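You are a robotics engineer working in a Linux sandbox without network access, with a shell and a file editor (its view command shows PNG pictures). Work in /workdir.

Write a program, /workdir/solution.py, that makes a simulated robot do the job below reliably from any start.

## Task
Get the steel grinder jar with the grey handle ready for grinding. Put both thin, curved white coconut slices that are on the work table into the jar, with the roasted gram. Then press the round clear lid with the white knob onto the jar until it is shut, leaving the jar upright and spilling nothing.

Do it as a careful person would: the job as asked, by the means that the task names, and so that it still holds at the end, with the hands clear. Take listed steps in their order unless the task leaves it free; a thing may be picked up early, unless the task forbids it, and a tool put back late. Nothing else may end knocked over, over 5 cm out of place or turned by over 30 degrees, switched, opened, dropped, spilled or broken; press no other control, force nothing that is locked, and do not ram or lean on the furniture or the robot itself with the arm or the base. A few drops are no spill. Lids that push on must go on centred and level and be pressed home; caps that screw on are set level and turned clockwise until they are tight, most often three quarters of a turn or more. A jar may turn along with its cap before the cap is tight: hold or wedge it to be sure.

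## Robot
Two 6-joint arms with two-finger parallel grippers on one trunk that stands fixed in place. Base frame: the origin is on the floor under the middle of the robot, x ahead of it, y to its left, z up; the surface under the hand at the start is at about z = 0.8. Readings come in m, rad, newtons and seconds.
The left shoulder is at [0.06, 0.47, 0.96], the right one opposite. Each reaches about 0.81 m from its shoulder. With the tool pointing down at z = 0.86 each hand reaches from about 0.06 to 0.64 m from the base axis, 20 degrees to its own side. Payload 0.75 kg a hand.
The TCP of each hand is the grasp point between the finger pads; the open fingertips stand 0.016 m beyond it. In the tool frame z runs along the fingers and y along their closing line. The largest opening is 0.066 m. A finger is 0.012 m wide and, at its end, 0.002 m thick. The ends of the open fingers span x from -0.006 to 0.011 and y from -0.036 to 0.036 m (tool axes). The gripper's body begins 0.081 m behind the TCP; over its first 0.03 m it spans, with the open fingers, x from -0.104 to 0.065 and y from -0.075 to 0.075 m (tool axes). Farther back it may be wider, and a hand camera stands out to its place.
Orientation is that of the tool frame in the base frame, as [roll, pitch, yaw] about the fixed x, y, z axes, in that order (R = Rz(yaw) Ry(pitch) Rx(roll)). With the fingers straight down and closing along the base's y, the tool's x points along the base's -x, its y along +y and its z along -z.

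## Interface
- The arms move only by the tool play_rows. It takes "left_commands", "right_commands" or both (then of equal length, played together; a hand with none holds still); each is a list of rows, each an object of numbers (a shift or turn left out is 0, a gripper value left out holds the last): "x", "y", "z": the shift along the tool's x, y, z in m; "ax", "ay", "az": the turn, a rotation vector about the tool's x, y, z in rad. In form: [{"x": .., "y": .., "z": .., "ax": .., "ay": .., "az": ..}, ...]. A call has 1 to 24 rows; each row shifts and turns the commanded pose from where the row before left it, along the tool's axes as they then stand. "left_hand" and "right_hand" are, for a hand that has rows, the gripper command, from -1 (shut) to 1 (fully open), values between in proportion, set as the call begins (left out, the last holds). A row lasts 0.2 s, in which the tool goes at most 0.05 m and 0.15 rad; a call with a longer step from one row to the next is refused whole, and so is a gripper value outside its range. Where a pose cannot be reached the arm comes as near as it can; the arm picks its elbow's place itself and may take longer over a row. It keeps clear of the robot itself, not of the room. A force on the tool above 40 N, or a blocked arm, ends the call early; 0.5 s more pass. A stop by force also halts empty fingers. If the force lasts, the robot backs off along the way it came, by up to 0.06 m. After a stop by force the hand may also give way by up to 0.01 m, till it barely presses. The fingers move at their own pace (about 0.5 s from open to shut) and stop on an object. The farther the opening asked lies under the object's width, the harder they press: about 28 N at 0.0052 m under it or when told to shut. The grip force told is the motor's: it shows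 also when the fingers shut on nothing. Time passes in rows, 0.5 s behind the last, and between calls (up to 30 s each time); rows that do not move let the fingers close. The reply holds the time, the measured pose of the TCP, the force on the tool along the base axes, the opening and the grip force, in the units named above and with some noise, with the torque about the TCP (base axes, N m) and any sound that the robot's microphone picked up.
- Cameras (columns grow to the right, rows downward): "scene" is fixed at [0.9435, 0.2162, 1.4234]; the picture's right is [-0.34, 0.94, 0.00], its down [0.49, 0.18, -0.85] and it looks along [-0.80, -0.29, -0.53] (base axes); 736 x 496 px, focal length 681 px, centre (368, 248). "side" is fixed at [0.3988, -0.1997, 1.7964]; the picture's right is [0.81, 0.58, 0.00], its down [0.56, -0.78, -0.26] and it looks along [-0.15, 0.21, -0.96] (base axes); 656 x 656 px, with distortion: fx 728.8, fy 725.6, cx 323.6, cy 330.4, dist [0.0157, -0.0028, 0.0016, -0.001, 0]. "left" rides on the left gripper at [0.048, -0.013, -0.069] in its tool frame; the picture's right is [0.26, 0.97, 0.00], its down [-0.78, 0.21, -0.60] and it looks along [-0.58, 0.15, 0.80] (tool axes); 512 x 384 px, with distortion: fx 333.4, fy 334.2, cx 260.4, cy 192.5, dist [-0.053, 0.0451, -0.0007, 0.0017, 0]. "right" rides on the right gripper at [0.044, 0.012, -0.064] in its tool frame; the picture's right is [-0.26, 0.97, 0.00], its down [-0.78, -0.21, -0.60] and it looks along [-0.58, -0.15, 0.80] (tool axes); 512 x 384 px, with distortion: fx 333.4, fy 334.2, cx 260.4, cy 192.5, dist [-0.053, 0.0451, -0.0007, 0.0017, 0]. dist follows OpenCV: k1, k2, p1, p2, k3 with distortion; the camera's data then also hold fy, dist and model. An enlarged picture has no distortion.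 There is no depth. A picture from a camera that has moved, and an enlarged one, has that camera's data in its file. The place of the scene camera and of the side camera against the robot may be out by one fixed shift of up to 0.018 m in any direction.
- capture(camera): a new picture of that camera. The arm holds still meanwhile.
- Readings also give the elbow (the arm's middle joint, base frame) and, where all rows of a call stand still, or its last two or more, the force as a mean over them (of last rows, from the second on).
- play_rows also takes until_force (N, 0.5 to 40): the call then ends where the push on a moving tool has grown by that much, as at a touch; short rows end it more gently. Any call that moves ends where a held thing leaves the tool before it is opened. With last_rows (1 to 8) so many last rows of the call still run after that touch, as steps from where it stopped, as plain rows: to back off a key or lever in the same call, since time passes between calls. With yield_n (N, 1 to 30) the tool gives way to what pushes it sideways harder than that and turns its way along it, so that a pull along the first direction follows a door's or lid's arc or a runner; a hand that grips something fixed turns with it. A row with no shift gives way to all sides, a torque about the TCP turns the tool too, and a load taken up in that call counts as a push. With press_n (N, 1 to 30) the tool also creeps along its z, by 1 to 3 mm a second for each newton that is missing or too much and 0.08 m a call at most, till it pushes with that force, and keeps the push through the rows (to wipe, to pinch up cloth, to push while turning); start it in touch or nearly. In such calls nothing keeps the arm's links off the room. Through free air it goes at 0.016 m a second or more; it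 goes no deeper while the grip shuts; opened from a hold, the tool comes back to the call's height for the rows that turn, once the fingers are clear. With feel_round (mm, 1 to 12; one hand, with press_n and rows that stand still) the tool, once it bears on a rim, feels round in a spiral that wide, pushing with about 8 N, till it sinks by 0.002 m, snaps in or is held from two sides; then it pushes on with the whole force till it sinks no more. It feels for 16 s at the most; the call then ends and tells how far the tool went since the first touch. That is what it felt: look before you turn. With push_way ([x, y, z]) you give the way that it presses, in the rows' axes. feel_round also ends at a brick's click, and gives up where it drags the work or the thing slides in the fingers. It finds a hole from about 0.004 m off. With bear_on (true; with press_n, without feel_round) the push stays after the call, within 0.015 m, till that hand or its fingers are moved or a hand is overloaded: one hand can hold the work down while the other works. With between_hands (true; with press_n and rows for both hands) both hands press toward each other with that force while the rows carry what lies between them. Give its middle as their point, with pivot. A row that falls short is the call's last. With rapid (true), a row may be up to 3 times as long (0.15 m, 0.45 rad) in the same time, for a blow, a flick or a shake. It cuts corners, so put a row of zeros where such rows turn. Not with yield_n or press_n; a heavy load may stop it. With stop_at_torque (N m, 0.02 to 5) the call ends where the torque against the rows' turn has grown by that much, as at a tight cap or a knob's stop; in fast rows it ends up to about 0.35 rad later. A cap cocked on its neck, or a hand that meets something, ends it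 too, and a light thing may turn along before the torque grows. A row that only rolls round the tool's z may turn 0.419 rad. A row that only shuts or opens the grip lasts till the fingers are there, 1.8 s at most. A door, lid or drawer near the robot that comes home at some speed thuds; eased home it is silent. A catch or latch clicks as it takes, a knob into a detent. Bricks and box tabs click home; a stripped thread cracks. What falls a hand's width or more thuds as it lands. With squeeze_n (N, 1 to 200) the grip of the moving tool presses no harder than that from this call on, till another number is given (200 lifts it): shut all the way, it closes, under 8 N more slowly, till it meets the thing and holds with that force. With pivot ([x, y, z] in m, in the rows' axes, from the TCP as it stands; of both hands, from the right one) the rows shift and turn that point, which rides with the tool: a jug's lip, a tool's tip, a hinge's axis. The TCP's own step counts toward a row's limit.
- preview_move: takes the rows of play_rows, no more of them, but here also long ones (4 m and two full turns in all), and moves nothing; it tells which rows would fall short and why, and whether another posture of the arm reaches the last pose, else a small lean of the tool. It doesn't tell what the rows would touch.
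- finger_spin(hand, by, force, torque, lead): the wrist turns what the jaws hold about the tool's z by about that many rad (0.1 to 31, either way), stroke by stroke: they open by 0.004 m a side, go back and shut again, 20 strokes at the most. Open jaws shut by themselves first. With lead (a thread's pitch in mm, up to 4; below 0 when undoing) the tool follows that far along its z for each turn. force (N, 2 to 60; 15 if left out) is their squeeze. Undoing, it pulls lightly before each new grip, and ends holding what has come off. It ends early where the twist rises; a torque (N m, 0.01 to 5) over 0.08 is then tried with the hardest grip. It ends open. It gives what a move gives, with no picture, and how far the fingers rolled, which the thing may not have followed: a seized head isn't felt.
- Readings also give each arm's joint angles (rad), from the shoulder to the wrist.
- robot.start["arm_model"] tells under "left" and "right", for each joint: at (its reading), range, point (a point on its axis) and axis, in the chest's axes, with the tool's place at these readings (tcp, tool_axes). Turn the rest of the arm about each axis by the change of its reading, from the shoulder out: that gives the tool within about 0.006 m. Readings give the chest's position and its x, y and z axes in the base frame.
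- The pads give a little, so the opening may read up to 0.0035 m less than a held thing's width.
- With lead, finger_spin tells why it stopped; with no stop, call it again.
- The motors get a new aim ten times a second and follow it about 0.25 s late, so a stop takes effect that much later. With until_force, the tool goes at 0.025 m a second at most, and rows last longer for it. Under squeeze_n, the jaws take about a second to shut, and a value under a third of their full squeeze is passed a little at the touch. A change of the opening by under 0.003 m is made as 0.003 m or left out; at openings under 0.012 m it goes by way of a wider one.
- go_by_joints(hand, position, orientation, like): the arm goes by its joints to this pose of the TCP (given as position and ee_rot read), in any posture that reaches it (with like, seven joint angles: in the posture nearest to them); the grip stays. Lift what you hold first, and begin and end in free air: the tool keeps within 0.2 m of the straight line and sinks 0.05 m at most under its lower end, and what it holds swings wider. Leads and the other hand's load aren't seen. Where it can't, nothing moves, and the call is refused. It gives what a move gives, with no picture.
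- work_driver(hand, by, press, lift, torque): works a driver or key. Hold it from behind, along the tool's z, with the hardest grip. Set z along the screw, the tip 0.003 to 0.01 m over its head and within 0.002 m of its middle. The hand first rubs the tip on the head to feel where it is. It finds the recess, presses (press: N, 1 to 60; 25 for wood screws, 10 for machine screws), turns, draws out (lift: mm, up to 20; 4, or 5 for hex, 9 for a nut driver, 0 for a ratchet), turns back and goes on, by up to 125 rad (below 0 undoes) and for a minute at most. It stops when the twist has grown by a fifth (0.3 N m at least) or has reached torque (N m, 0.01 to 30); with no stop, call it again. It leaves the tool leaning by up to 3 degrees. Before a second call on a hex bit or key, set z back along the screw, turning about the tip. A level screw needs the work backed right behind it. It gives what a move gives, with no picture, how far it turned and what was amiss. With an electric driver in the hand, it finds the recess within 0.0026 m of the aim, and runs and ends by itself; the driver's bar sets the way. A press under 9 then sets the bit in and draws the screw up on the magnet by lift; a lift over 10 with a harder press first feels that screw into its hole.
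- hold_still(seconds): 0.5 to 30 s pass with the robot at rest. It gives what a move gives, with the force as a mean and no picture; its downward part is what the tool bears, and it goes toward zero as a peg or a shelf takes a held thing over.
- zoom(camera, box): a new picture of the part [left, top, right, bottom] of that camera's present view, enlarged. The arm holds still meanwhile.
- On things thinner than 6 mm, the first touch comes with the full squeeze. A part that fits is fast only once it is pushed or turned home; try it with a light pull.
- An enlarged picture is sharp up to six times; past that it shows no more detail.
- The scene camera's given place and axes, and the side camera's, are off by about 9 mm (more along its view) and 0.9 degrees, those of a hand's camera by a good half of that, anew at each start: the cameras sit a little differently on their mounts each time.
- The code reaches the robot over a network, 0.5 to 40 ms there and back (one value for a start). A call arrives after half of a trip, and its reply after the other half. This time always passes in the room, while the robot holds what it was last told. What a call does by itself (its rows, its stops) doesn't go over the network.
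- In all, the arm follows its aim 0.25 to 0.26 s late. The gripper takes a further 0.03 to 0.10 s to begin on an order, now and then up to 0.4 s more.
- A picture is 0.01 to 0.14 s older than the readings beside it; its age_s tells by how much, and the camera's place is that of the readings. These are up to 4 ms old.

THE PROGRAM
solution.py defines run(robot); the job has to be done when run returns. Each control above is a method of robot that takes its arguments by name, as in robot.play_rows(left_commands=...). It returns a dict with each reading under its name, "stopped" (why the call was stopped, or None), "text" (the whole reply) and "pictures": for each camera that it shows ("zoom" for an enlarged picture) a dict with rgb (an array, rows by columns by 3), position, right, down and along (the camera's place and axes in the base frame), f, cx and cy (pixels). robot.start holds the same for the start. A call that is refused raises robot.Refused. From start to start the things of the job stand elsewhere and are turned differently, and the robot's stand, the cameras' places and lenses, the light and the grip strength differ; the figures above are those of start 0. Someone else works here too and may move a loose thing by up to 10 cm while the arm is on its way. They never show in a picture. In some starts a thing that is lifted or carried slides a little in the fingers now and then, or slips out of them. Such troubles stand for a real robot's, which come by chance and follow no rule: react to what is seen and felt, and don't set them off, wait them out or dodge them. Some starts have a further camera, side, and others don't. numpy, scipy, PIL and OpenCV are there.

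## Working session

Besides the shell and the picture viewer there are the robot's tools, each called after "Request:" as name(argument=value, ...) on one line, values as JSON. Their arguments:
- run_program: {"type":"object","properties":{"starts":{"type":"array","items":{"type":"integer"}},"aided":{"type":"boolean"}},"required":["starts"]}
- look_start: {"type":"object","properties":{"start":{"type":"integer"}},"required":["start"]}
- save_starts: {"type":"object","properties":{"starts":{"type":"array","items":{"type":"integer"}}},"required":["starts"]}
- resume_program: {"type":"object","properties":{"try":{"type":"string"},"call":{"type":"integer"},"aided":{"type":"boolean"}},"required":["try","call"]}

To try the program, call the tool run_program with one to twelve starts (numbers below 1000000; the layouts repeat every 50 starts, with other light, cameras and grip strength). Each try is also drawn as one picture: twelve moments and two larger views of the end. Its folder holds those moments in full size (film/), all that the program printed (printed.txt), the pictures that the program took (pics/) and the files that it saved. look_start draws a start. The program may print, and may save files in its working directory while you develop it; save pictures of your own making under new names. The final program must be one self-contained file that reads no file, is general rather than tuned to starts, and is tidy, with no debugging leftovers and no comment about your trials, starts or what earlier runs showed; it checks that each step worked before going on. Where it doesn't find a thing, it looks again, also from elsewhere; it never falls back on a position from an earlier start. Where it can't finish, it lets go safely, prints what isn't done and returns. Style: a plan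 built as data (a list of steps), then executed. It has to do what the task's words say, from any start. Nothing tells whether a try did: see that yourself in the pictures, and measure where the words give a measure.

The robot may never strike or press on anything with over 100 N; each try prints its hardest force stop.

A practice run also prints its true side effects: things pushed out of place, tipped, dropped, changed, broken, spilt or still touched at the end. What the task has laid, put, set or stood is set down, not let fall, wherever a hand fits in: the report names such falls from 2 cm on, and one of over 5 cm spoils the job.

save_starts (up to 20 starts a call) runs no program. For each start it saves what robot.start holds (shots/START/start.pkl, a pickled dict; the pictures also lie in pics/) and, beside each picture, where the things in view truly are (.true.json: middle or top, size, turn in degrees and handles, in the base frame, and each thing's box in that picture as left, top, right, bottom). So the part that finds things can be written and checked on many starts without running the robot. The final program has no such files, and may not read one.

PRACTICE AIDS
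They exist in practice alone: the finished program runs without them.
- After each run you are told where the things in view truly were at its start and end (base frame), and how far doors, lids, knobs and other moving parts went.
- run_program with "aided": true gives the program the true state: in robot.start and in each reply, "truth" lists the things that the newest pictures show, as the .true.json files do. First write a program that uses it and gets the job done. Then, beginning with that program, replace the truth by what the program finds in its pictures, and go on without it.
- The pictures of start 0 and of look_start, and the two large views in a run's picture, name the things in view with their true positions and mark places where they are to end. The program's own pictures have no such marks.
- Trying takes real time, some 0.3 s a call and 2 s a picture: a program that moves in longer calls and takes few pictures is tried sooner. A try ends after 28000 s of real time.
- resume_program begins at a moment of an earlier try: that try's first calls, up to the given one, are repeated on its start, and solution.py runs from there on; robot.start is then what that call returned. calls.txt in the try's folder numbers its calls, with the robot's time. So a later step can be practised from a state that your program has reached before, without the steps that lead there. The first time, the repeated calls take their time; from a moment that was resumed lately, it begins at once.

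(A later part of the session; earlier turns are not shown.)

Request:
run_program(starts=[0], aided=true)

```text
start 0: the program ran to its end; ended at 181 s after 92 calls; force stops 0; side effects: none; picture: runs/011_start0/film.png
truly, at the start (base frame, m): coconut slice middle [0.488, -0.195, 0.803], turned -31.0 degrees; grinder jar middle [0.295, 0.026, 0.856], turned 11.0 degrees; coconut slice middle [0.281, -0.123, 0.803], turned 107.0 degrees; lid latch middle [0.223, 0.012, 0.904], slid to 0.0 (shut 0.0, open 0.009); jar spindle middle [0.317, 0.03, 0.831], turned to -0.0 degrees (shut 0.0, open 360.0); grinder jar lid middle [0.39, 0.2, 0.823], turned -90.0 degrees
truly, at the end (base frame, m): coconut slice middle [0.488, -0.195, 0.803], turned -31.0 degrees; grinder jar middle [0.295, 0.026, 0.856], turned 12.0 degrees; coconut slice middle [0.281, -0.123, 0.803], turned 107.0 degrees; dough ball middle [0.549, -0.486, 0.816]; dough ball middle [0.555, -0.41, 0.816]; small steel plate middle [0.575, -0.45, 0.809], turned -90.0 degrees; dough ball middle [0.614, -0.451, 0.817]
truly, parts that move: lid latch slides from 0 (shut) to 9 (open) mm: 0 at the start, 0 to 0 on the way, 0 at the end; jar spindle turns from 0 (shut) to 360 (open) degrees: -0 at the start, -0 to -0 on the way, 0 at the end
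map 4.0s 48 [0.78 1.55] wob [0.0011 0.0013 0.0007 0.0007 0.0005 0.0005]
grip [ 74.2 167.6 844.9] cmdz 840.5 F [-5.4  5.7  2.9] w 0.0281 []
hover [8.000e-01 7.000e-01 9.609e+02] cmdz 982.4 F [ 1.2 -3.7 -7.2] w 0.0281 []
dn [1.000e+00 6.000e-01 9.619e+02] cmdz 980.4 F [  5.  -10.   -4.1] w 0.0281 []
dn [ 1.500e+00 -2.000e-01  9.621e+02] cmdz 978.4 F [ 13.1 -23.4   2.3] w 0.0281 []
dn [ 1.40e+00 -4.00e-01  9.61e+02] cmdz 976.4 F [ 12.3 -22.9   3.3] w 0.0281 []
dn [1.400e+00 1.000e-01 9.584e+02] cmdz 974.4 F [ 13.2 -23.4   2.7] w 0.0281 []
dn [ 1.500e+00 -1.000e-01  9.577e+02] cmdz 972.4 F [ 11.9 -22.5   2.9] w 0.0281 []
dn [ 1.50e+00 -3.00e-01  9.57e+02] cmdz 970.4 F [ 11.6 -21.2   2.6] w 0.0281 []
dn [1.400e+00 6.000e-01 9.531e+02] cmdz 968.4 F [ 12.8 -22.9   2.3] w 0.0281 []
dn [1.400e+00 7.000e-01 9.519e+02] cmdz 966.4 F [ 11.5 -23.    2. ] w 0.0281 []
dn [1.4e+00 6.0e-01 9.5e+02] cmdz 964.4 F [ 12.3 -21.6   2.1] w 0.0281 []
dn [  1.1   1.1 948.3] cmdz 962.4 F [ 11.4 -21.5   1.8] w 0.0281 []
dn [  1.3   1.  947. ] cmdz 960.4 F [ 12.  -19.2   2.3] w 0.0281 []
dn [  1.3   1.3 945.3] cmdz 958.4 F [ 11.8 -21.7   3.1] w 0.0281 []
dn [  1.5   1.  945.3] cmdz 956.4 F [  9.2 -17.7   3.7] w 0.0281 []
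dn [  1.6   1.1 945.2] cmdz 954.4 F [ 11.5 -21.2   4.9] w 0.0281 []
dn [1.700e+00 9.000e-01 9.451e+02] cmdz 952.4 F [  8.6 -15.4   4.1] w 0.0281 []
dn [1.300e+00 7.000e-01 9.448e+02] cmdz 950.4 F [ 11.2 -19.2   7.9] w 0.0281 []
up [8.00e-01 1.20e+00 9.45e+02] cmdz 956.4 F [ 2.1 -2.1 -5. ] w 0.0281 []
open [6.000e-01 1.700e+00 9.456e+02] cmdz 956.4 F [-4.5  6.  -6.1] w 0.0603 []
```

```bash
cd /workdir; ls dev dev/src runs; wc -l dev/src/*; cat dev/build.sh; cat dev/src/1_head.py dev/src/2_view.py
```

```text
dev:
a.png
b.png
ba.py
ba_004_start0.pkl
ba_004_start4.pkl
base.py
build.sh
e2.py
e3.py
e4.py
e5.py
e6.py
e7.py
fitm.py
kin.py
m_scene0.png
m_scene1.png
m_side.png
mont.py
src
survey_part.py
vl.py

dev/src:
1_head.py
2_view.py
3_arm.py
4_calib.py
5_detect.py

runs:
003_start0
004_start0
004_start4
005_start0
005_start4
006_start0
006_start1
006_start2
006_start3
007_start2
008_start2
009_start2
010_start0
011_start0
   86 dev/src/1_head.py
   79 dev/src/2_view.py
  153 dev/src/3_arm.py
  159 dev/src/4_calib.py
  145 dev/src/5_detect.py
  622 total
#!/bin/bash
cd /workdir; if [ -n "$1" ]; then cat dev/src/[1-5]*.py dev/$1.py > solution.py; else cat dev/src/*.py > solution.py; fi; python3 -c "import ast;ast.parse(open('solution.py').read())"
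"""Puts two coconut slices into a grinder jar and presses the jar's lid shut.

The arms' readings are some millimetres and degrees off, so the program first calibrates both
arms against the grain of the table, as their hand cameras see it. Everything after that is
measured and planned in the table's frame. Poses are 4 x 4 matrices; units are m, rad and N.
"""
from dataclasses import dataclass, field

import cv2
import numpy as np
from scipy import ndimage
from scipy.optimize import least_squares
from scipy.spatial import cKDTree
from scipy.spatial.transform import Rotation

TABLE = 0.8
WORK_AREA = (0.14, -0.48, 0.68, 0.48)       # least x, least y, greatest x, greatest y
UP = np.array([0.0, 0.0, 1.0])

# The hand, in its tool frame.
OPEN = 0.066
FINGERTIP = np.array([0.003, 0.0, 0.016])
FINGER_SECTIONS = ((0.016, -0.002, 0.008, 0.002), (-0.015, -0.011, 0.013, 0.014),
                   (-0.045, -0.020, 0.018, 0.032), (-0.065, -0.026, 0.020, 0.034))  # z, x, x, thickness
WRIST = np.array([0.0, 0.0, -0.2])
WRIST_REACH = 0.585
DEAD_BAND = np.array([0.003, 0.032, 0.008, 0.003, 0.009, 0.003])    # of each joint's friction


class Trouble(Exception):
    """A step did not work; the text says why."""


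# ---------------------------------------------------------------------------------- geometry

def frame(rotation=np.eye(3), position=(0.0, 0.0, 0.0)):
    pose = np.eye(4)
    pose[:3, :3], pose[:3, 3] = rotation, position
    return pose


def turn(vector):
    return cv2.Rodrigues(np.array(vector, float))[0]


def turn_of(rotation):
    return Rotation.from_matrix(rotation).as_rotvec()


def place(pose, points):
    return np.asarray(points) @ pose[:3, :3].T + pose[:3, 3]


def nudge(change, about):
    """The motion that turns by change[3:] about a point and shifts by change[:3]."""
    rotation = turn(change[3:])
    return frame(rotation, about - rotation @ about + change[:3])


def gap(pose, other):
    """The shift and the turn that lead from one pose to another."""
    return np.r_[other[:3, 3] - pose[:3, 3], turn_of(other[:3, :3] @ pose[:3, :3].T)]


def shifted(pose, shift):
    return frame(position=shift) @ pose


def direction(angle):
    return np.stack([np.cos(angle), np.sin(angle), np.zeros_like(angle)], -1)


def hand_pose(position, heading, pitch=0.0, point=(0.0, 0.0, 0.0)):
    """The tool pose with its `point` at `position`, the fingers down and the camera facing `heading`.

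    A positive pitch swings the fingers toward the heading, about their closing line.
    """
    rotation = turn(UP * heading) @ turn([0.0, np.pi - pitch, 0.0])
    return frame(rotation, np.asarray(position) - rotation @ point)


def finger_corners(side, opening):
    return np.array([(x, side * (opening / 2 + y), z) for z, back, front, thickness in FINGER_SECTIONS
                     for x in (back, front) for y in (0.0, thickness)])


# ---------------------------------------------------------------------------------- pictures

@dataclass
class Grid:
    """A level raster over the table; its columns run along x and its rows along y."""
    box: tuple
    step: float

    @classmethod
    def around(cls, centre, half, step):
        return cls((centre[0] - half, centre[1] - half, centre[0] + half, centre[1] + half), step)

    @property
    def size(self):
        return tuple(round((self.box[i + 2] - self.box[i]) / self.step) + 1 for i in (0, 1))

    def xy(self, cells):
        return np.asarray(cells, float) * self.step + self.box[:2]

    def points(self):
        return self.xy(np.stack(np.meshgrid(*map(np.arange, self.size)), -1))


class View:
    """A hand camera's picture without distortion, and the camera's pose."""

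    def __init__(self, picture, opening):
        self.lens = np.array([[picture["f"], 0, picture["cx"]],
                              [0, picture.get("fy", picture["f"]), picture["cy"]], [0, 0, 1.0]])
        height, width = picture["rgb"].shape[:2]
        bend = np.array(picture.get("dist", np.zeros(5)), float)
        maps = cv2.initUndistortRectifyMap(self.lens, bend, None, self.lens, (width, height), cv2.CV_32F)
        self.rgb = cv2.remap(picture["rgb"], *maps, cv2.INTER_CUBIC, borderMode=cv2.BORDER_REPLICATE)
        self.rgb = self.rgb.astype(np.float32)
        self.clear = np.zeros((height, width), np.uint8)
        self.clear[2:-2, 2:-2] = 1
        axes = np.array([picture["right"], picture["down"], picture["along"]]).T
        self.pose = frame(turn(turn_of(axes)), picture["position"])
        self.opening = opening
        self.joints = None
        self.hand = None

    def pixels(self, points):
        local = (np.asarray(points) - self.pose[:3, 3]) @ self.pose[:3, :3]
        return local[..., :2] / np.maximum(local[..., 2:], 0.005) * self.lens.diagonal()[:2] + self.lens[:2, 2]

    def rays(self, pixels):
        """The rays through these pixels, in the camera's axes."""
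        return np.c_[(pixels - self.lens[:2, 2]) / self.lens.diagonal()[:2], np.ones(len(pixels))]

    def without(self, points, margin=4):
        """The mask of clear pixels, less the outline of a convex body."""
        hull = cv2.convexHull(self.pixels(points).round().astype(np.int32))
        mask = cv2.fillConvexPoly(self.clear.copy(), hull, 0)
        return cv2.polylines(mask, [hull], True, 0, 2 * margin + 1)

    def mask_fingers(self):
        for side in (-1, 1):
            self.clear = self.without(place(self.hand, finger_corners(side, self.opening)))

    def from_above(self, grid, height, clear=None, slant=1.1):
        """The picture as it falls on a level plane, and where that is seen at under `slant` from above."""
        corner = np.r_[grid.box[:2], height] - self.pose[:3, 3]
        warp = self.lens @ self.pose[:3, :3].T @ np.c_[np.eye(3)[:, :2] * grid.step, corner]
        blur = 0.4 * grid.step * self.lens[0, 0] / (self.pose[2, 3] - height)
        rgb = cv2.GaussianBlur(self.rgb, (0, 0), blur) if blur > 0.6 else self.rgb
        rgb = cv2.warpPerspective(rgb, warp, grid.size, flags=cv2.INTER_LINEAR | cv2.WARP_INVERSE_MAP)
        seen = cv2.warpPerspective(self.clear if clear is None else clear, warp, grid.size,
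                                   flags=cv2.INTER_NEAREST | cv2.WARP_INVERSE_MAP)
        offset = np.linalg.norm(grid.points() - self.pose[:2, 3], axis=-1)
        return rgb, (seen > 0) & (offset < np.tan(slant) * (self.pose[2, 3] - height))


def masked_blur(image, seen, sigma):
    weight = seen.astype(np.float32)
    return (cv2.GaussianBlur(image * weight, (0, 0), sigma)
            / np.maximum(cv2.GaussianBlur(weight, (0, 0), sigma), 1e-3))
```

```bash
cd /workdir; cat dev/src/3_arm.py dev/src/4_calib.py
```

```text
# -------------------------------------------------------------------------------------- arms

class Arm:
    """One arm: its model, the errors of its readings, and its moves in the table's frame."""

    # How far each error may be off: joint zeros, joint sag, the arm's foot, the camera's mount.
    ERROR_SPREAD = np.repeat([0.04, 0.03, 0.006, 0.008, 0.0005, 0.01], [6, 6, 3, 3, 3, 3])
    MOVING = [0, 1, 3, 4, 5, 6]

    def __init__(self, robot, name):
        self.robot, self.name = robot, name
        model = robot.start["arm_model"][name]
        chest = frame(np.array(robot.start["chest axes"]).T, robot.start["chest position"])
        self.rest, self.limits, points, axes = (np.array(model[key])[self.MOVING]
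                                                for key in ("at", "range", "point", "axis"))
        self.points, self.axes = place(chest, points), axes @ chest[:3, :3].T
        self.axes /= np.linalg.norm(self.axes, axis=1, keepdims=True)
        self.tool = chest @ frame(turn(turn_of(np.array(model["tool_axes"]).T)), model["tcp"])
        self.shoulder = self.points[1]
        self.side = np.sign(self.shoulder[1])
        self.errors = np.zeros(len(self.ERROR_SPREAD))
        self.touch_up = np.eye(4)       # what the newest picture adds to the model
        self.slack = np.zeros(6)        # where each joint stands in its dead band, from -1 to 1
        self.joints = self.rest
        self.note(robot.start)
        self.command = self.read_pose
        self.told_mount = self.mount = (np.linalg.inv(self.read_pose)
                                        @ View(robot.start["pictures"][name], OPEN).pose)

    def chain(self, joints):
        """The tool's pose as it would be read at these joint angles, and its Jacobian."""
        moved, axes, points = np.eye(4), [], []
        for axis, point, angle in zip(self.axes, self.points, joints - self.rest):
            axes.append(moved[:3, :3] @ axis)
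            points.append(place(moved, point))
            moved = moved @ nudge(np.r_[0.0, 0.0, 0.0, axis * angle], point)
        pose = moved @ self.tool
        return pose, np.c_[np.cross(axes, pose[:3, 3] - points), axes].T

    def modelled(self, joints, errors):
        """Where the tool truly is at these joint readings, given the arm's errors."""
        load = -self.chain(joints)[1][2]
        bent = self.chain(joints + errors[:6] + errors[6:12] * load)[0]
        return nudge(errors[12:18], self.shoulder) @ bent

    def camera_mount(self, errors):
        return nudge(errors[18:], FINGERTIP) @ self.mount

    def true_pose(self, joints):
        return self.touch_up @ self.modelled(joints, self.errors)

    def solve(self, pose, pose_at, joints):
        """The joint angles near `joints` at which pose_at gives this pose."""
        for _ in range(40):
            miss = gap(pose_at(joints), pose)
            if np.abs(miss).max() < 1e-5:
                break
            step = np.linalg.lstsq(self.chain(joints)[1], miss, rcond=1e-3)[0]
            joints = joints + step * min(1.0, 0.5 / np.abs(step[:5]).max())
        return joints

    def read_joints(self, pose, near):
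        return self.solve(pose, lambda joints: self.chain(joints)[0], near)

    def joints_for(self, pose):
        """The joint readings that put the tool truly at this pose, or None if it is out of reach."""
        wrist = place(pose, WRIST) - self.shoulder
        if np.linalg.norm(wrist) > WRIST_REACH or np.linalg.norm(wrist[:2]) < 0.15:
            return None
        seed = np.array([np.arctan2(wrist[1], wrist[0]) * self.axes[0, 2], 0.2, 1.3, 0.0, 1.5, 0.0])
        joints = self.solve(pose, self.true_pose, seed)
        joints[5] = (joints[5] + np.pi) % (2 * np.pi) - np.pi
        within = (joints > self.limits[:, 0] + 0.1).all() and (joints < self.limits[:, 1] - 0.1).all()
        exact = np.abs(gap(self.true_pose(joints), pose)).max() < 1e-3
        return joints if within and exact and joints[4] > 0.3 else None

    @property
    def pose(self):
        return self.true_pose(self.joints)

    def note(self, reply):
        """Takes over the readings of a reply."""
        self.read_pose = frame(Rotation.from_euler("xyz", reply[self.name + "_ee_rot"]).as_matrix(),
                               reply[self.name + "_position"])
        self.joints = self.read_joints(self.read_pose, np.array(reply[self.name + "_joint angles"])[self.MOVING])
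        self.opening = reply[self.name + "_gripper_width"]
        self.force = np.array(reply[self.name + "_wrist_force"])
        self.reply = reply

    def play(self, poses, **options):
        """Leads the commanded pose through these poses, a row for each."""
        for first in range(0, len(poses), 24):
            rows = []
            for pose in poses[first:first + 24]:
                step = gap(np.eye(4), np.linalg.inv(self.command) @ pose)
                rows.append(dict(zip(("x", "y", "z", "ax", "ay", "az"), step.tolist())))
                self.command = pose
            reply = self.robot.play_rows(**{self.name + "_commands": rows}, **options)
            self.note(reply)
            if reply["stopped"]:
                self.command, self.slack = self.read_pose, np.zeros(6)
                raise Trouble(f"the {self.name} arm was {reply['stopped']}")

    def drive(self, joints, pace):
        """Goes toward these joint readings with the wrist on a straight line, `pace` m a row at most.

        A joint that has to turn back is first led through its dead band.
        """
        before, aimed = self.joints, self.read_joints(self.command, self.joints)
        way = joints - before
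        take_up = np.where(np.abs(way) > 0.0008, np.sign(way) - self.slack, 0.0) * DEAD_BAND / 2
        start, end = self.command, self.chain(aimed + way + take_up)[0]
        roll = (way + take_up)[5] * np.sign(self.axes[5] @ self.tool[:3, 2])
        swing = turn_of(end[:3, :3] @ turn(-UP * roll) @ start[:3, :3].T)
        wrists = place(start, WRIST), place(end, WRIST)
        angle = np.linalg.norm(swing) + abs(roll)
        length = np.linalg.norm(wrists[1] - wrists[0]) + np.linalg.norm(swing) * abs(WRIST[2])
        count = int(1.6 * max(length / pace, angle / min(0.14, 5 * pace))) + 1
        poses = []
        for share in (1 - np.cos(np.pi * np.arange(1, count + 1) / count)) / 2:
            rotation = turn(swing * share) @ start[:3, :3] @ turn(UP * roll * share)
            poses.append(frame(rotation, wrists[0] + share * (wrists[1] - wrists[0]) - rotation @ WRIST))
        self.play(poses + [end])
        moved = self.joints - before
        self.slack = np.where(np.abs(moved) > 0.003, np.sign(moved),
                              np.clip(self.slack + 2 * (way + take_up - moved) / DEAD_BAND, -1, 1))

    def move(self, pose, pace=0.045, within=None):
        """Goes to a true pose; with `within`, corrects until it is that near."""
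        joints = self.joints_for(pose)
        if joints is None:
            raise Trouble(f"the {self.name} arm cannot reach {pose[:3, 3].round(3)}")
        for _ in range(6):
            self.drive(joints, pace)
            miss = gap(self.pose, pose)
            if within is None or max(np.linalg.norm(miss[:3]), 0.1 * np.linalg.norm(miss[3:])) < within:
                break

    def grip(self, opening, **options):
        self.play([self.command] * 4, **{self.name + "_hand": 2 * opening / OPEN - 1}, **options)

    def capture(self):
        """A picture from the hand's camera, placed by the arm's model."""
        view = View(self.robot.capture(camera=self.name)["pictures"][self.name], self.opening)
        view.joints = self.read_joints(view.pose @ np.linalg.inv(self.told_mount), self.joints)
        self.locate(view)
        return view

    def locate(self, view):
        view.hand = self.modelled(view.joints, self.errors)
        view.pose = view.hand @ self.camera_mount(self.errors)


# ------------------------------------------------------------------------------- calibration

def find_mount(arm, views):
    """Shifts the camera's mount so that the open fingertips lie where the pictures show them."""
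    grey = cv2.resize(np.mean([view.rgb.mean(-1) for view in views], 0), None, fx=4, fy=4)
    dark, light = np.percentile(grey, 10), np.percentile(grey[:len(grey) // 2], 30)
    mask = cv2.morphologyEx((grey < 0.55 * dark + 0.45 * light).astype(np.uint8), cv2.MORPH_OPEN, np.ones((5, 5)))
    labels, count = ndimage.label(mask)
    fingers = np.argsort(np.bincount(labels.ravel())[1:])[-2:] + 1
    if count < 2:
        raise Trouble(f"the {arm.name} camera does not show its fingers")
    blobs = [(np.argwhere(labels == label)[:, ::-1] + 0.5) / 4 - 0.5 for label in fingers]
    blobs.sort(key=lambda blob: blob[:, 0].mean())
    rays, corners = [], []
    for side, blob in zip((-1, 1), blobs):
        tip = blob[np.argmax(blob @ [-side * 0.6, -0.8])]
        ray = arm.mount[:3, :3] @ views[0].rays(tip[None])[0]
        rays.append(np.cross(np.eye(3), ray / np.linalg.norm(ray)))
        corners.append(rays[-1] @ [FINGER_SECTIONS[0][2], side * views[0].opening / 2, FINGERTIP[2]])
    position = np.linalg.lstsq(np.vstack(rays), np.concatenate(corners), rcond=None)[0]
    if np.linalg.norm(position - arm.told_mount[:3, 3]) > 0.03:
        raise Trouble(f"the {arm.name} camera does not show its fingertips")
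    arm.mount = frame(arm.mount[:3, :3], position)


@dataclass
class Grain:
    """The marks in the table's grain that one picture shows."""
    rays: np.ndarray
    looks: np.ndarray

    @classmethod
    def of(cls, view):
        grid = Grid.around(view.pose[:2, 3] + 0.6 * view.pose[:2, 2] * (view.pose[2, 3] - TABLE),
                           min(0.35, 1.3 * (view.pose[2, 3] - TABLE)), 0.001)
        rgb, seen = view.from_above(grid, TABLE)
        grey = rgb.mean(-1)
        level = masked_blur(grey, seen, 10)
        detail = np.clip(128 + 250 * seen * (grey - level) / (level + 10), 0, 255).astype(np.uint8)
        sift = cv2.SIFT_create(2000, contrastThreshold=0.02)
        marks = sift.detect(detail, cv2.erode(seen.astype(np.uint8), np.ones((9, 9))))
        marks = list({mark.pt: mark for mark in marks}.values())
        if not marks:
            return cls(np.zeros((0, 3)), np.zeros((0, 128), np.float32))
        for mark in marks:
            mark.angle = 0.0
        marks, looks = sift.compute(detail, marks)
        spots = grid.xy([np.array(mark.pt) - 0.25 for mark in marks])
        return cls(view.rays(view.pixels(np.c_[spots, np.full(len(spots), TABLE)])), looks)


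def on_table(camera, rays):
    """Where rays meet the table, and how that changes with a shift and a turn of the camera."""
    rays = rays @ camera[:3, :3].T
    reach = rays * ((TABLE - camera[2, 3]) / rays[:, 2:])
    slide = np.eye(3)[:2] - (rays[:, :2] / rays[:, 2:])[:, :, None] * UP
    swing = np.cross(np.eye(3), reach[:, None, :]).transpose(0, 2, 1)
    return camera[:2, 3] + reach[:, :2], np.concatenate([slide, slide @ swing], 2)


def match_grain(spots, looks, other_spots, other_looks, radius):
    """The index pairs of marks that look alike and lie within `radius` of each other."""
    if min(len(spots), len(other_spots)) < 12:
        return np.zeros((2, 0), int)
    near = cKDTree(spots).sparse_distance_matrix(cKDTree(other_spots), radius, output_type="ndarray")
    likeness = np.zeros((len(spots), len(other_spots)), np.float32)
    likeness[near["i"], near["j"]] = (looks @ other_looks.T)[near["i"], near["j"]] / 512 ** 2
    first = np.flatnonzero(likeness.max(1) > 0.85)
    second = likeness[first].argmax(1)
    if len(first) < 12:
        return np.zeros((2, 0), int)
    agree = cv2.findHomography(spots[first] * 1000, other_spots[second] * 1000, cv2.RANSAC, 1.5)[1].ravel() > 0
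    return np.array([first, second])[:, agree & (agree.sum() >= 20)]


class TableMap:
    """The table's grain, by which the arms are calibrated and later pictures are placed."""

    WOBBLE = np.repeat([0.001, 0.0015], 3)      # of a single picture about the arm's model
    NOISE = 0.0006

    def __init__(self, shots):
        """Fits the errors of the arms so that all `shots`, (arm, view) each, agree on the grain."""
        grains = [Grain.of(view) for _, view in shots]
        spots = [on_table(view.pose, grain.rays)[0] for (_, view), grain in zip(shots, grains)]
        links = []
        for i in range(len(shots)):
            for j in range(i):
                pairs = match_grain(spots[i], grains[i].looks, spots[j], grains[j].looks, 0.08)
                pairs = pairs[:, ::pairs.shape[1] // 80 + 1]
                if pairs.size:
                    links.append(((i, grains[i].rays[pairs[0]]), (j, grains[j].rays[pairs[1]])))
        self.links = len(links)
        self.adjust(shots, links)
        self.spots = np.vstack([on_table(view.pose, grain.rays)[0] for (_, view), grain in zip(shots, grains)])
        self.looks = np.vstack([grain.looks for grain in grains])

    def adjust(self, shots, links):
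        arms = list(dict.fromkeys(arm for arm, _ in shots))
        each = len(Arm.ERROR_SPREAD)
        spread = np.r_[np.tile(Arm.ERROR_SPREAD, len(arms)), np.tile(self.WOBBLE, len(shots))]
        values = np.zeros(len(spread))
        for tolerance in (100, 30, 10, 4, 2, 2, 2, None):
            slopes = []
            for index, (arm, view) in enumerate(shots):
                own = each * arms.index(arm) + np.arange(each)
                wobble = each * len(arms) + 6 * index + np.arange(6)
                arm.errors = values[own]
                arm.locate(view)
                slope = np.zeros((6, len(values)))
                for column, errors in zip(own, arm.errors + 1e-5 * np.eye(each)):
                    slope[:, column] = gap(view.pose, arm.modelled(view.joints, errors) @ arm.camera_mount(errors)) / 1e-5
                slope[:, wobble] = np.eye(6)
                slopes.append(slope)
                self.shift(view, values[wobble])
            if tolerance is None:
                break
            normal, pull = np.diag(spread ** -2), -values / spread ** 2
            self.misses = []
            for (i, rays), (j, other_rays) in links:
                here, by_here = on_table(shots[i][1].pose, rays)
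                there, by_there = on_table(shots[j][1].pose, other_rays)
                miss = (here - there) / self.NOISE
                self.misses.append(np.median(np.linalg.norm(miss, axis=1)))
                weight = np.repeat(1 / (1 + (miss ** 2).sum(1) / tolerance ** 2), 2)
                local = np.concatenate([by_here, -by_there], 2).reshape(-1, 12) / self.NOISE
                both = np.vstack([slopes[i], slopes[j]])
                normal += both.T @ (local.T * weight @ local) @ both
                pull -= both.T @ (local.T @ (weight * miss.ravel()))
            values = values + np.linalg.solve(normal, pull)
        self.values = values

    @staticmethod
    def shift(view, change):
        motion = nudge(change, view.pose[:3, 3].copy())
        view.pose, view.hand = motion @ view.pose, motion @ view.hand

    def settle(self, view):
        """Moves a new picture the little that makes it fit the grain; tells whether it could."""
        grain = Grain.of(view)
        spots = on_table(view.pose, grain.rays)[0]
        if len(spots) < 12:
            return False
        near = np.flatnonzero(cKDTree(spots).query(self.spots, distance_upper_bound=0.01)[0] < 0.01)
        first, second = match_grain(spots, grain.looks, self.spots[near], self.looks[near], 0.01)
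        self.matched = len(first)
        if not len(first):
            return False
        noise = self.NOISE * max(1.0, np.sqrt(len(first) / 80))

        def misses(change):
            camera = nudge(change, view.pose[:3, 3]) @ view.pose
            miss = on_table(camera, grain.rays[first])[0] - self.spots[near[second]]
            return np.r_[miss.ravel() / noise, change / (1.5 * self.WOBBLE)]

        self.shift(view, least_squares(misses, np.zeros(6), x_scale=self.WOBBLE).x)
        return True
```

```bash
cd /workdir; cat dev/src/5_detect.py dev/survey_part.py dev/e7.py dev/vl.py dev/mont.py
```

```text
# ---------------------------------------------------------------------------- finding things

def whiteness(rgb):
    return np.log(rgb[..., 1] + rgb[..., 2] + 20)


def blueness(rgb):
    return np.log((rgb[..., 2] + 12) / (rgb[..., 0] + 12))


@dataclass(frozen=True)
class Band:
    """A level ring on a round thing that stands out from what lies on both sides of it."""
    radius: float
    height: float       # over the thing's foot
    width: float
    shade: object       # what it has more of than its surroundings
    contrast: float     # the least that counts


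JAR_RIM = Band(0.0565, 0.1022, 0.004, blueness, 0.08)
LID_RING = Band(0.0542, 0.0085, 0.0100, whiteness, 0.12)


def search_band(views, band, grid, foot=TABLE):
    """The best place on the grid for a band's middle, and the share of its edges that show there."""
    pad = int((band.radius + band.width) / grid.step) + 2
    wide = Grid(tuple(np.add(grid.box, np.array([-1, -1, 1, 1]) * pad * grid.step)), grid.step)
    votes = np.zeros((3,) + wide.size[::-1], np.float32)
    for view in views:
        rgb, seen = view.from_above(wide, foot + band.height)
        shade = cv2.GaussianBlur(band.shade(rgb), (0, 0), 0.7)
        slope = np.array(np.gradient(shade)[::-1])
        votes[:2] += seen * slope / (np.hypot(*slope) + band.contrast / 5)
        votes[2] += seen
    offsets = np.stack(np.meshgrid(*[np.arange(-pad, pad + 1) * grid.step] * 2))
    radii = np.hypot(*offsets) + 1e-9
    inner, outer = (np.exp(-((radii - band.radius - side * band.width / 2) / grid.step) ** 2) for side in (-1, 1))
    total = (inner + outer).sum()
    agree = sum(cv2.filter2D(votes[axis], -1, (inner - outer) * offsets[axis] / radii / total) for axis in (0, 1))
    shown = cv2.filter2D(votes[2], -1, (inner + outer) / total)
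    score = (agree / np.maximum(shown + 0.1, min(0.5 * len(views), 1.5)))[pad:-pad, pad:-pad]
    best = np.unravel_index(score.argmax(), score.shape)
    return grid.xy(best[::-1]), float(score[best])


def trace_band(view, band, pose, span):
    """The rays to the middle line of a band, looked for within `span` of where `pose` puts it."""
    step = 0.0002
    half = round(band.width / 2 / step)
    flank = min(half, 10)
    reach = round(span / step) + half + flank
    outward = direction(np.linspace(0, 2 * np.pi, 180, endpoint=False))
    radii = band.radius + step * np.arange(-reach, reach + 1)
    pixels = view.pixels(place(pose, outward[:, None] * radii[:, None] + UP * band.height)).astype(np.float32)
    shade = band.shade(cv2.remap(cv2.GaussianBlur(view.rgb, (0, 0), 0.7), pixels, None, cv2.INTER_LINEAR))
    clear = cv2.remap(view.clear, pixels, None, cv2.INTER_NEAREST).all(1)
    shade = ndimage.uniform_filter1d(shade, 3, 0, mode="wrap")
    rise = ndimage.correlate1d(shade, np.r_[-np.ones(flank), 0, np.ones(flank)] / flank, 1)
    up, down = rise[:, flank:-flank - 2 * half], -rise[:, flank + 2 * half:-flank]
    best = np.sqrt(np.maximum(up, 0) * np.maximum(down, 0)).argmax(1)
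    rows = np.arange(len(best))
    good = clear & (np.minimum(up, down)[rows, best] > band.contrast) & (best > 0) & (best < up.shape[1] - 1)
    return view.rays(pixels[rows, best + half + flank][good]) @ view.pose[:3, :3].T


def off_circle(eye, rays, pose, radius, height):
    """How far outside a circle of a thing the rays pass."""
    eye, rays = place(np.linalg.inv(pose), eye), rays @ pose[:3, :3]
    return np.linalg.norm(eye[:2] + rays[:, :2] * (height - eye[2]) / rays[:, 2:], axis=1) - radius


def fit_standing(views, band, centre, foot=TABLE):
    """The middle of a band on an upright thing, refined from `centre`; None if it isn't there."""
    for span in (0.005, 0.002):
        traces = [(view.pose[:3, 3], trace_band(view, band, frame(position=[*centre, foot]), span)) for view in views]
        if sum(len(rays) for _, rays in traces) < 60:
            return None
        fit = least_squares(lambda xy: np.concatenate([
            off_circle(eye, rays, frame(position=[*xy, foot]), band.radius, band.height) for eye, rays in traces]),
            centre, loss="cauchy", f_scale=0.0004, x_scale=0.001)
        centre = fit.x
    return centre if (np.abs(fit.fun) < 0.0008).sum() >= 55 else None


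def find_standing(views, band, grid):
    centre, score = search_band(views, band, grid)
    return fit_standing(views, band, centre) if score > 0.3 else None


def cylinder(*sections):
    """Corner points round the z axis, from (radius, height) pairs."""
    outward = direction(np.linspace(0, 2 * np.pi, 24, endpoint=False))
    return np.vstack([outward * radius + UP * height for radius, height in sections])


def box(xs, ys, zs):
    return np.array([(x, y, z) for x in xs for y in ys for z in zs])


JAR_BODY = cylinder((0.066, 0.0), (0.066, 0.014), (0.059, 0.104))
JAR_HANDLE = box((0.05, 0.124), (-0.014, 0.014), (0.0, 0.113))
LID_BODY = cylinder((0.06, 0.0), (0.06, 0.01), (0.016, 0.047))


def find_jar(views, grid):
    """The pose of the jar's foot, with x toward its handle, or None."""
    centre = find_standing(views, JAR_RIM, grid)
    if centre is None:
        return None
    angles = np.radians(np.arange(0, 360, 2))
    top = direction(angles)[:, None] * np.linspace(0.066, 0.1, 12)[:, None] + [*centre, TABLE + 0.111]
    pale, count = np.zeros(len(angles)), np.zeros(len(angles))
    for view in views:
        pixels = view.pixels(top).astype(np.float32)
        clear = cv2.remap(view.clear, pixels, None, cv2.INTER_NEAREST)
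        rgb = cv2.remap(view.rgb, pixels, None, cv2.INTER_LINEAR)
        table = view.rgb[view.clear > 0]
        grey = np.minimum(blueness(rgb) - np.median(blueness(table)), whiteness(rgb) - np.median(whiteness(table)))
        pale += (np.clip(grey, -0.1, 0.2) * clear).mean(1)
        count += clear.mean(1)
    pale = ndimage.gaussian_filter1d(pale / (count + 0.2), 2, mode="wrap")
    return frame(turn(UP * angles[pale.argmax()]), [*centre, TABLE])


def paleness(views, grid, hidden):
    """How much paler than the table around it each place is, at the least, in the views that show it."""
    layers = []
    for view in views:
        clear = view.clear
        for body in hidden:
            clear = clear & view.without(body, 2)
        rgb, seen = view.from_above(grid, TABLE + 0.004, clear)
        if seen.any():
            shade = cv2.GaussianBlur(whiteness(rgb), (0, 0), 0.0008 / grid.step)
            shade = np.where(seen, shade, masked_blur(shade, seen, 0.008 / grid.step))
            coarse = cv2.resize(shade, None, fx=grid.step / 0.003, fy=grid.step / 0.003, interpolation=cv2.INTER_AREA)
            around = cv2.resize(ndimage.median_filter(coarse, 13), grid.size)
            layers.append(np.where(seen, shade - around, np.nan))
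    layers = np.array(layers + [np.full(grid.size[::-1], np.nan)])
    count = np.isfinite(layers).sum(0)
    ranked = np.nan_to_num(np.sort(layers, 0))
    return np.take_along_axis(ranked, np.maximum(count - 1, 0)[None] // 2, 0)[0], count


import pickle, time
SURVEY=[(0.20,0.27,1.10,15,-12),(0.22,0.08,1.08,15,-12),(0.38,0.36,1.08,105,-10),(0.36,0.20,0.99,95,0),(0.50,0.22,1.02,185,-10),(0.34,0.04,1.0,-70,-5)]
def run(robot):
    arms=[Arm(robot,n) for n in('left','right')]
    park=lambda a: a.move(hand_pose([0.26,a.side*0.5,1.08],0.0))
    for a in arms: park(a)
    shots=[]
    for a in arms:
        vs=[]
        for x,y,z,h,p in SURVEY:
            a.move(hand_pose([x,a.side*y,z],-a.side*np.radians(h),np.radians(p))); vs.append(a.capture())
        park(a)
        find_mount(a,vs)
        for v in vs: a.locate(v); v.mask_fingers(); shots.append((a,v))
    t=time.time(); M=TableMap(shots); print('map %.1fs'%(time.time()-t),M.links,np.round(np.percentile(M.misses,[50,100]),2),'wob',np.abs(M.values[48:].reshape(-1,6)).max(0).round(4))
import pickle, time
SURVEY=[(0.20,0.27,1.10,15,-12),(0.22,0.08,1.08,15,-12),(0.38,0.36,1.08,105,-10),(0.36,0.20,0.99,95,0),(0.50,0.22,1.02,185,-10),(0.34,0.04,1.0,-70,-5)]
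def run(robot):
    arms=[Arm(robot,n) for n in('left','right')]
    park=lambda a: a.move(hand_pose([0.26,a.side*0.5,1.08],0.0))
    for a in arms: park(a)
    shots=[]
    for a in arms:
        vs=[]
        for x,y,z,h,p in SURVEY:
            a.move(hand_pose([x,a.side*y,z],-a.side*np.radians(h),np.radians(p))); vs.append(a.capture())
        park(a)
        find_mount(a,vs)
        for v in vs: a.locate(v); v.mask_fingers(); shots.append((a,v))
    t=time.time(); M=TableMap(shots); print('map %.1fs'%(time.time()-t),M.links,np.round(np.percentile(M.misses,[50,100]),2),'wob',np.abs(M.values[48:].reshape(-1,6)).max(0).round(4))
    S=[v for _,v in shots]; G=Grid(WORK_AREA,0.002); jar=find_jar(S,G); lid=find_standing(S,LID_RING,G); L,R=arms; ex=[]
    def look(a):
        v=a.capture(); v.mask_fingers(); h=v.hand; ok=M.settle(v); a.touch_up=v.hand@np.linalg.inv(h); ex.append(v); return v
    def say(tag,a):
        t=a.reply['text']; extra=[l for l in t.split('\n') if not l.startswith(('left','right','chest','t:'))]
        print(tag,((a.pose[:3,3]-[*jar[:2,3],0])*1e3).round(1),'cmdz %.1f'%(a.command[2,3]*1e3),'F',a.force,'w',a.opening,extra)
    hd=-0.6
    L.move(hand_pose([*lid,0.95],hd)); v=look(L); lid=fit_standing([v],LID_RING,lid)
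    L.move(hand_pose([*lid,0.875],hd),within=0.002); look(L)
    L.move(hand_pose([*lid,0.846],hd),0.015,within=0.0015); look(L); L.grip(0); say('grip',L); look(L)
    L.move(hand_pose([*lid,0.90],hd),0.015); look(L)
    L.move(hand_pose([*lid,0.98],hd),0.025)
    c=jar[:2,3]-0.001*jar[:2,0]
    R.move(hand_pose([c[0]+0.04,c[1]-0.2,1.0],1.9,0.4))
    L.move(hand_pose([*c,0.98],hd),0.025,within=0.002); look(L); look(R)
    L.move(hand_pose([*c,0.962],hd),0.01,within=0.001); look(L); look(R); say('hover',L)
    try:
      for k in range(16):
        L.play([shifted(L.command,-UP*0.002)]*2); say('dn',L)
        if L.force[2]>30: break
    except Trouble as e: print(e)
    look(L); look(R)
    L.play([shifted(L.command,UP*0.006)]*2); say('up',L)
    L.grip(0.06); say('open',L); L.move(hand_pose([*c,1.03],hd),0.02); look(L); look(R); park(L); park(R)
    d=lambda v:dict(v.__dict__,rgb=v.rgb.astype('u1'))
    pickle.dump(dict(survey=[d(v) for _,v in shots],extra=[d(v) for v in ex],truth=robot.start['truth']),open('views.pkl','wb'))
import sys,glob,pickle; sys.path.insert(0,'/workdir/dev')
src=''.join(open(f).read() for f in sorted(glob.glob('/workdir/dev/src/*.py')))
exec(compile(src,'src','exec'))
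from mont import grid as mgrid, save, truth
np.set_printoptions(linewidth=200,suppress=True,precision=4)
def mk(d):
    v=View.__new__(View); v.__dict__.update(d); v.rgb=v.rgb.astype('f4'); return v
def loadv(run):
    D=pickle.load(open(f'/workdir/runs/{run}/views.pkl','rb'))
    return [mk(d) for d in D['survey']],[mk(d) for d in D['extra']],D['truth']
def u8(a): return np.ascontiguousarray(np.clip(a,0,255).astype('u1'))
def draw(im,v,pts,col=(255,0,0),sc=1):
    for u in v.pixels(pts):
        if abs(u).max()<5000: cv2.circle(im,tuple(np.round((u+0.5)*sc-0.5).astype(int).tolist()),0,col,-1)
def circ(c,r,z,n=120): return direction(np.linspace(0,2*np.pi,n,endpoint=False))*r+[c[0],c[1],z]
import pickle, numpy as np, cv2, json, sys, os
def load(i): return pickle.load(open(f'/workdir/shots/{i}/start.pkl','rb'))
def truth(i):
    out={}
    L=[]
    for c in ['scene','side','left','right']:
        f=f'/workdir/shots/{i}/pics/000_{c}.true.json'
        if os.path.exists(f):
            for t in json.load(open(f))['things']:
                if not any(u['name']==t['name'] and u['centre']==t['centre'] for u in L): L.append(t)
    return L
def grid(ims,cols,sc=1.0):
    ims=[cv2.resize(a,None,fx=sc,fy=sc,interpolation=cv2.INTER_AREA if sc<1 else cv2.INTER_CUBIC) if sc!=1 else a for a in ims]
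    h=max(a.shape[0] for a in ims); w=max(a.shape[1] for a in ims)
    rows=(len(ims)+cols-1)//cols
    M=np.zeros((rows*h,cols*w,3),np.uint8)
    for k,a in enumerate(ims):
        r,c=divmod(k,cols); M[r*h:r*h+a.shape[0],c*w:c*w+a.shape[1]]=a
    return M
def save(n,a): cv2.imwrite(n,cv2.cvtColor(a,cv2.COLOR_RGB2BGR))
if __name__=='__main__':
    for i in range(30):
        s=load(i); T=truth(i)
        print(i,list(s['pictures']), np.round(s['pictures']['scene']['position'],2), s['pictures']['scene']['f'], 'L',s['left_position'],'chest',s['chest position'])
        for t in T:
            if t['name'] in('jar spindle','lid latch') : print('     ',t['name'],t['centre'],t.get('axis')); continue
            print('     ',t['name'],t['centre'],t.get('size'),t.get('yaw'),t.get('tilt'),t.get('foot_top_z'))
```

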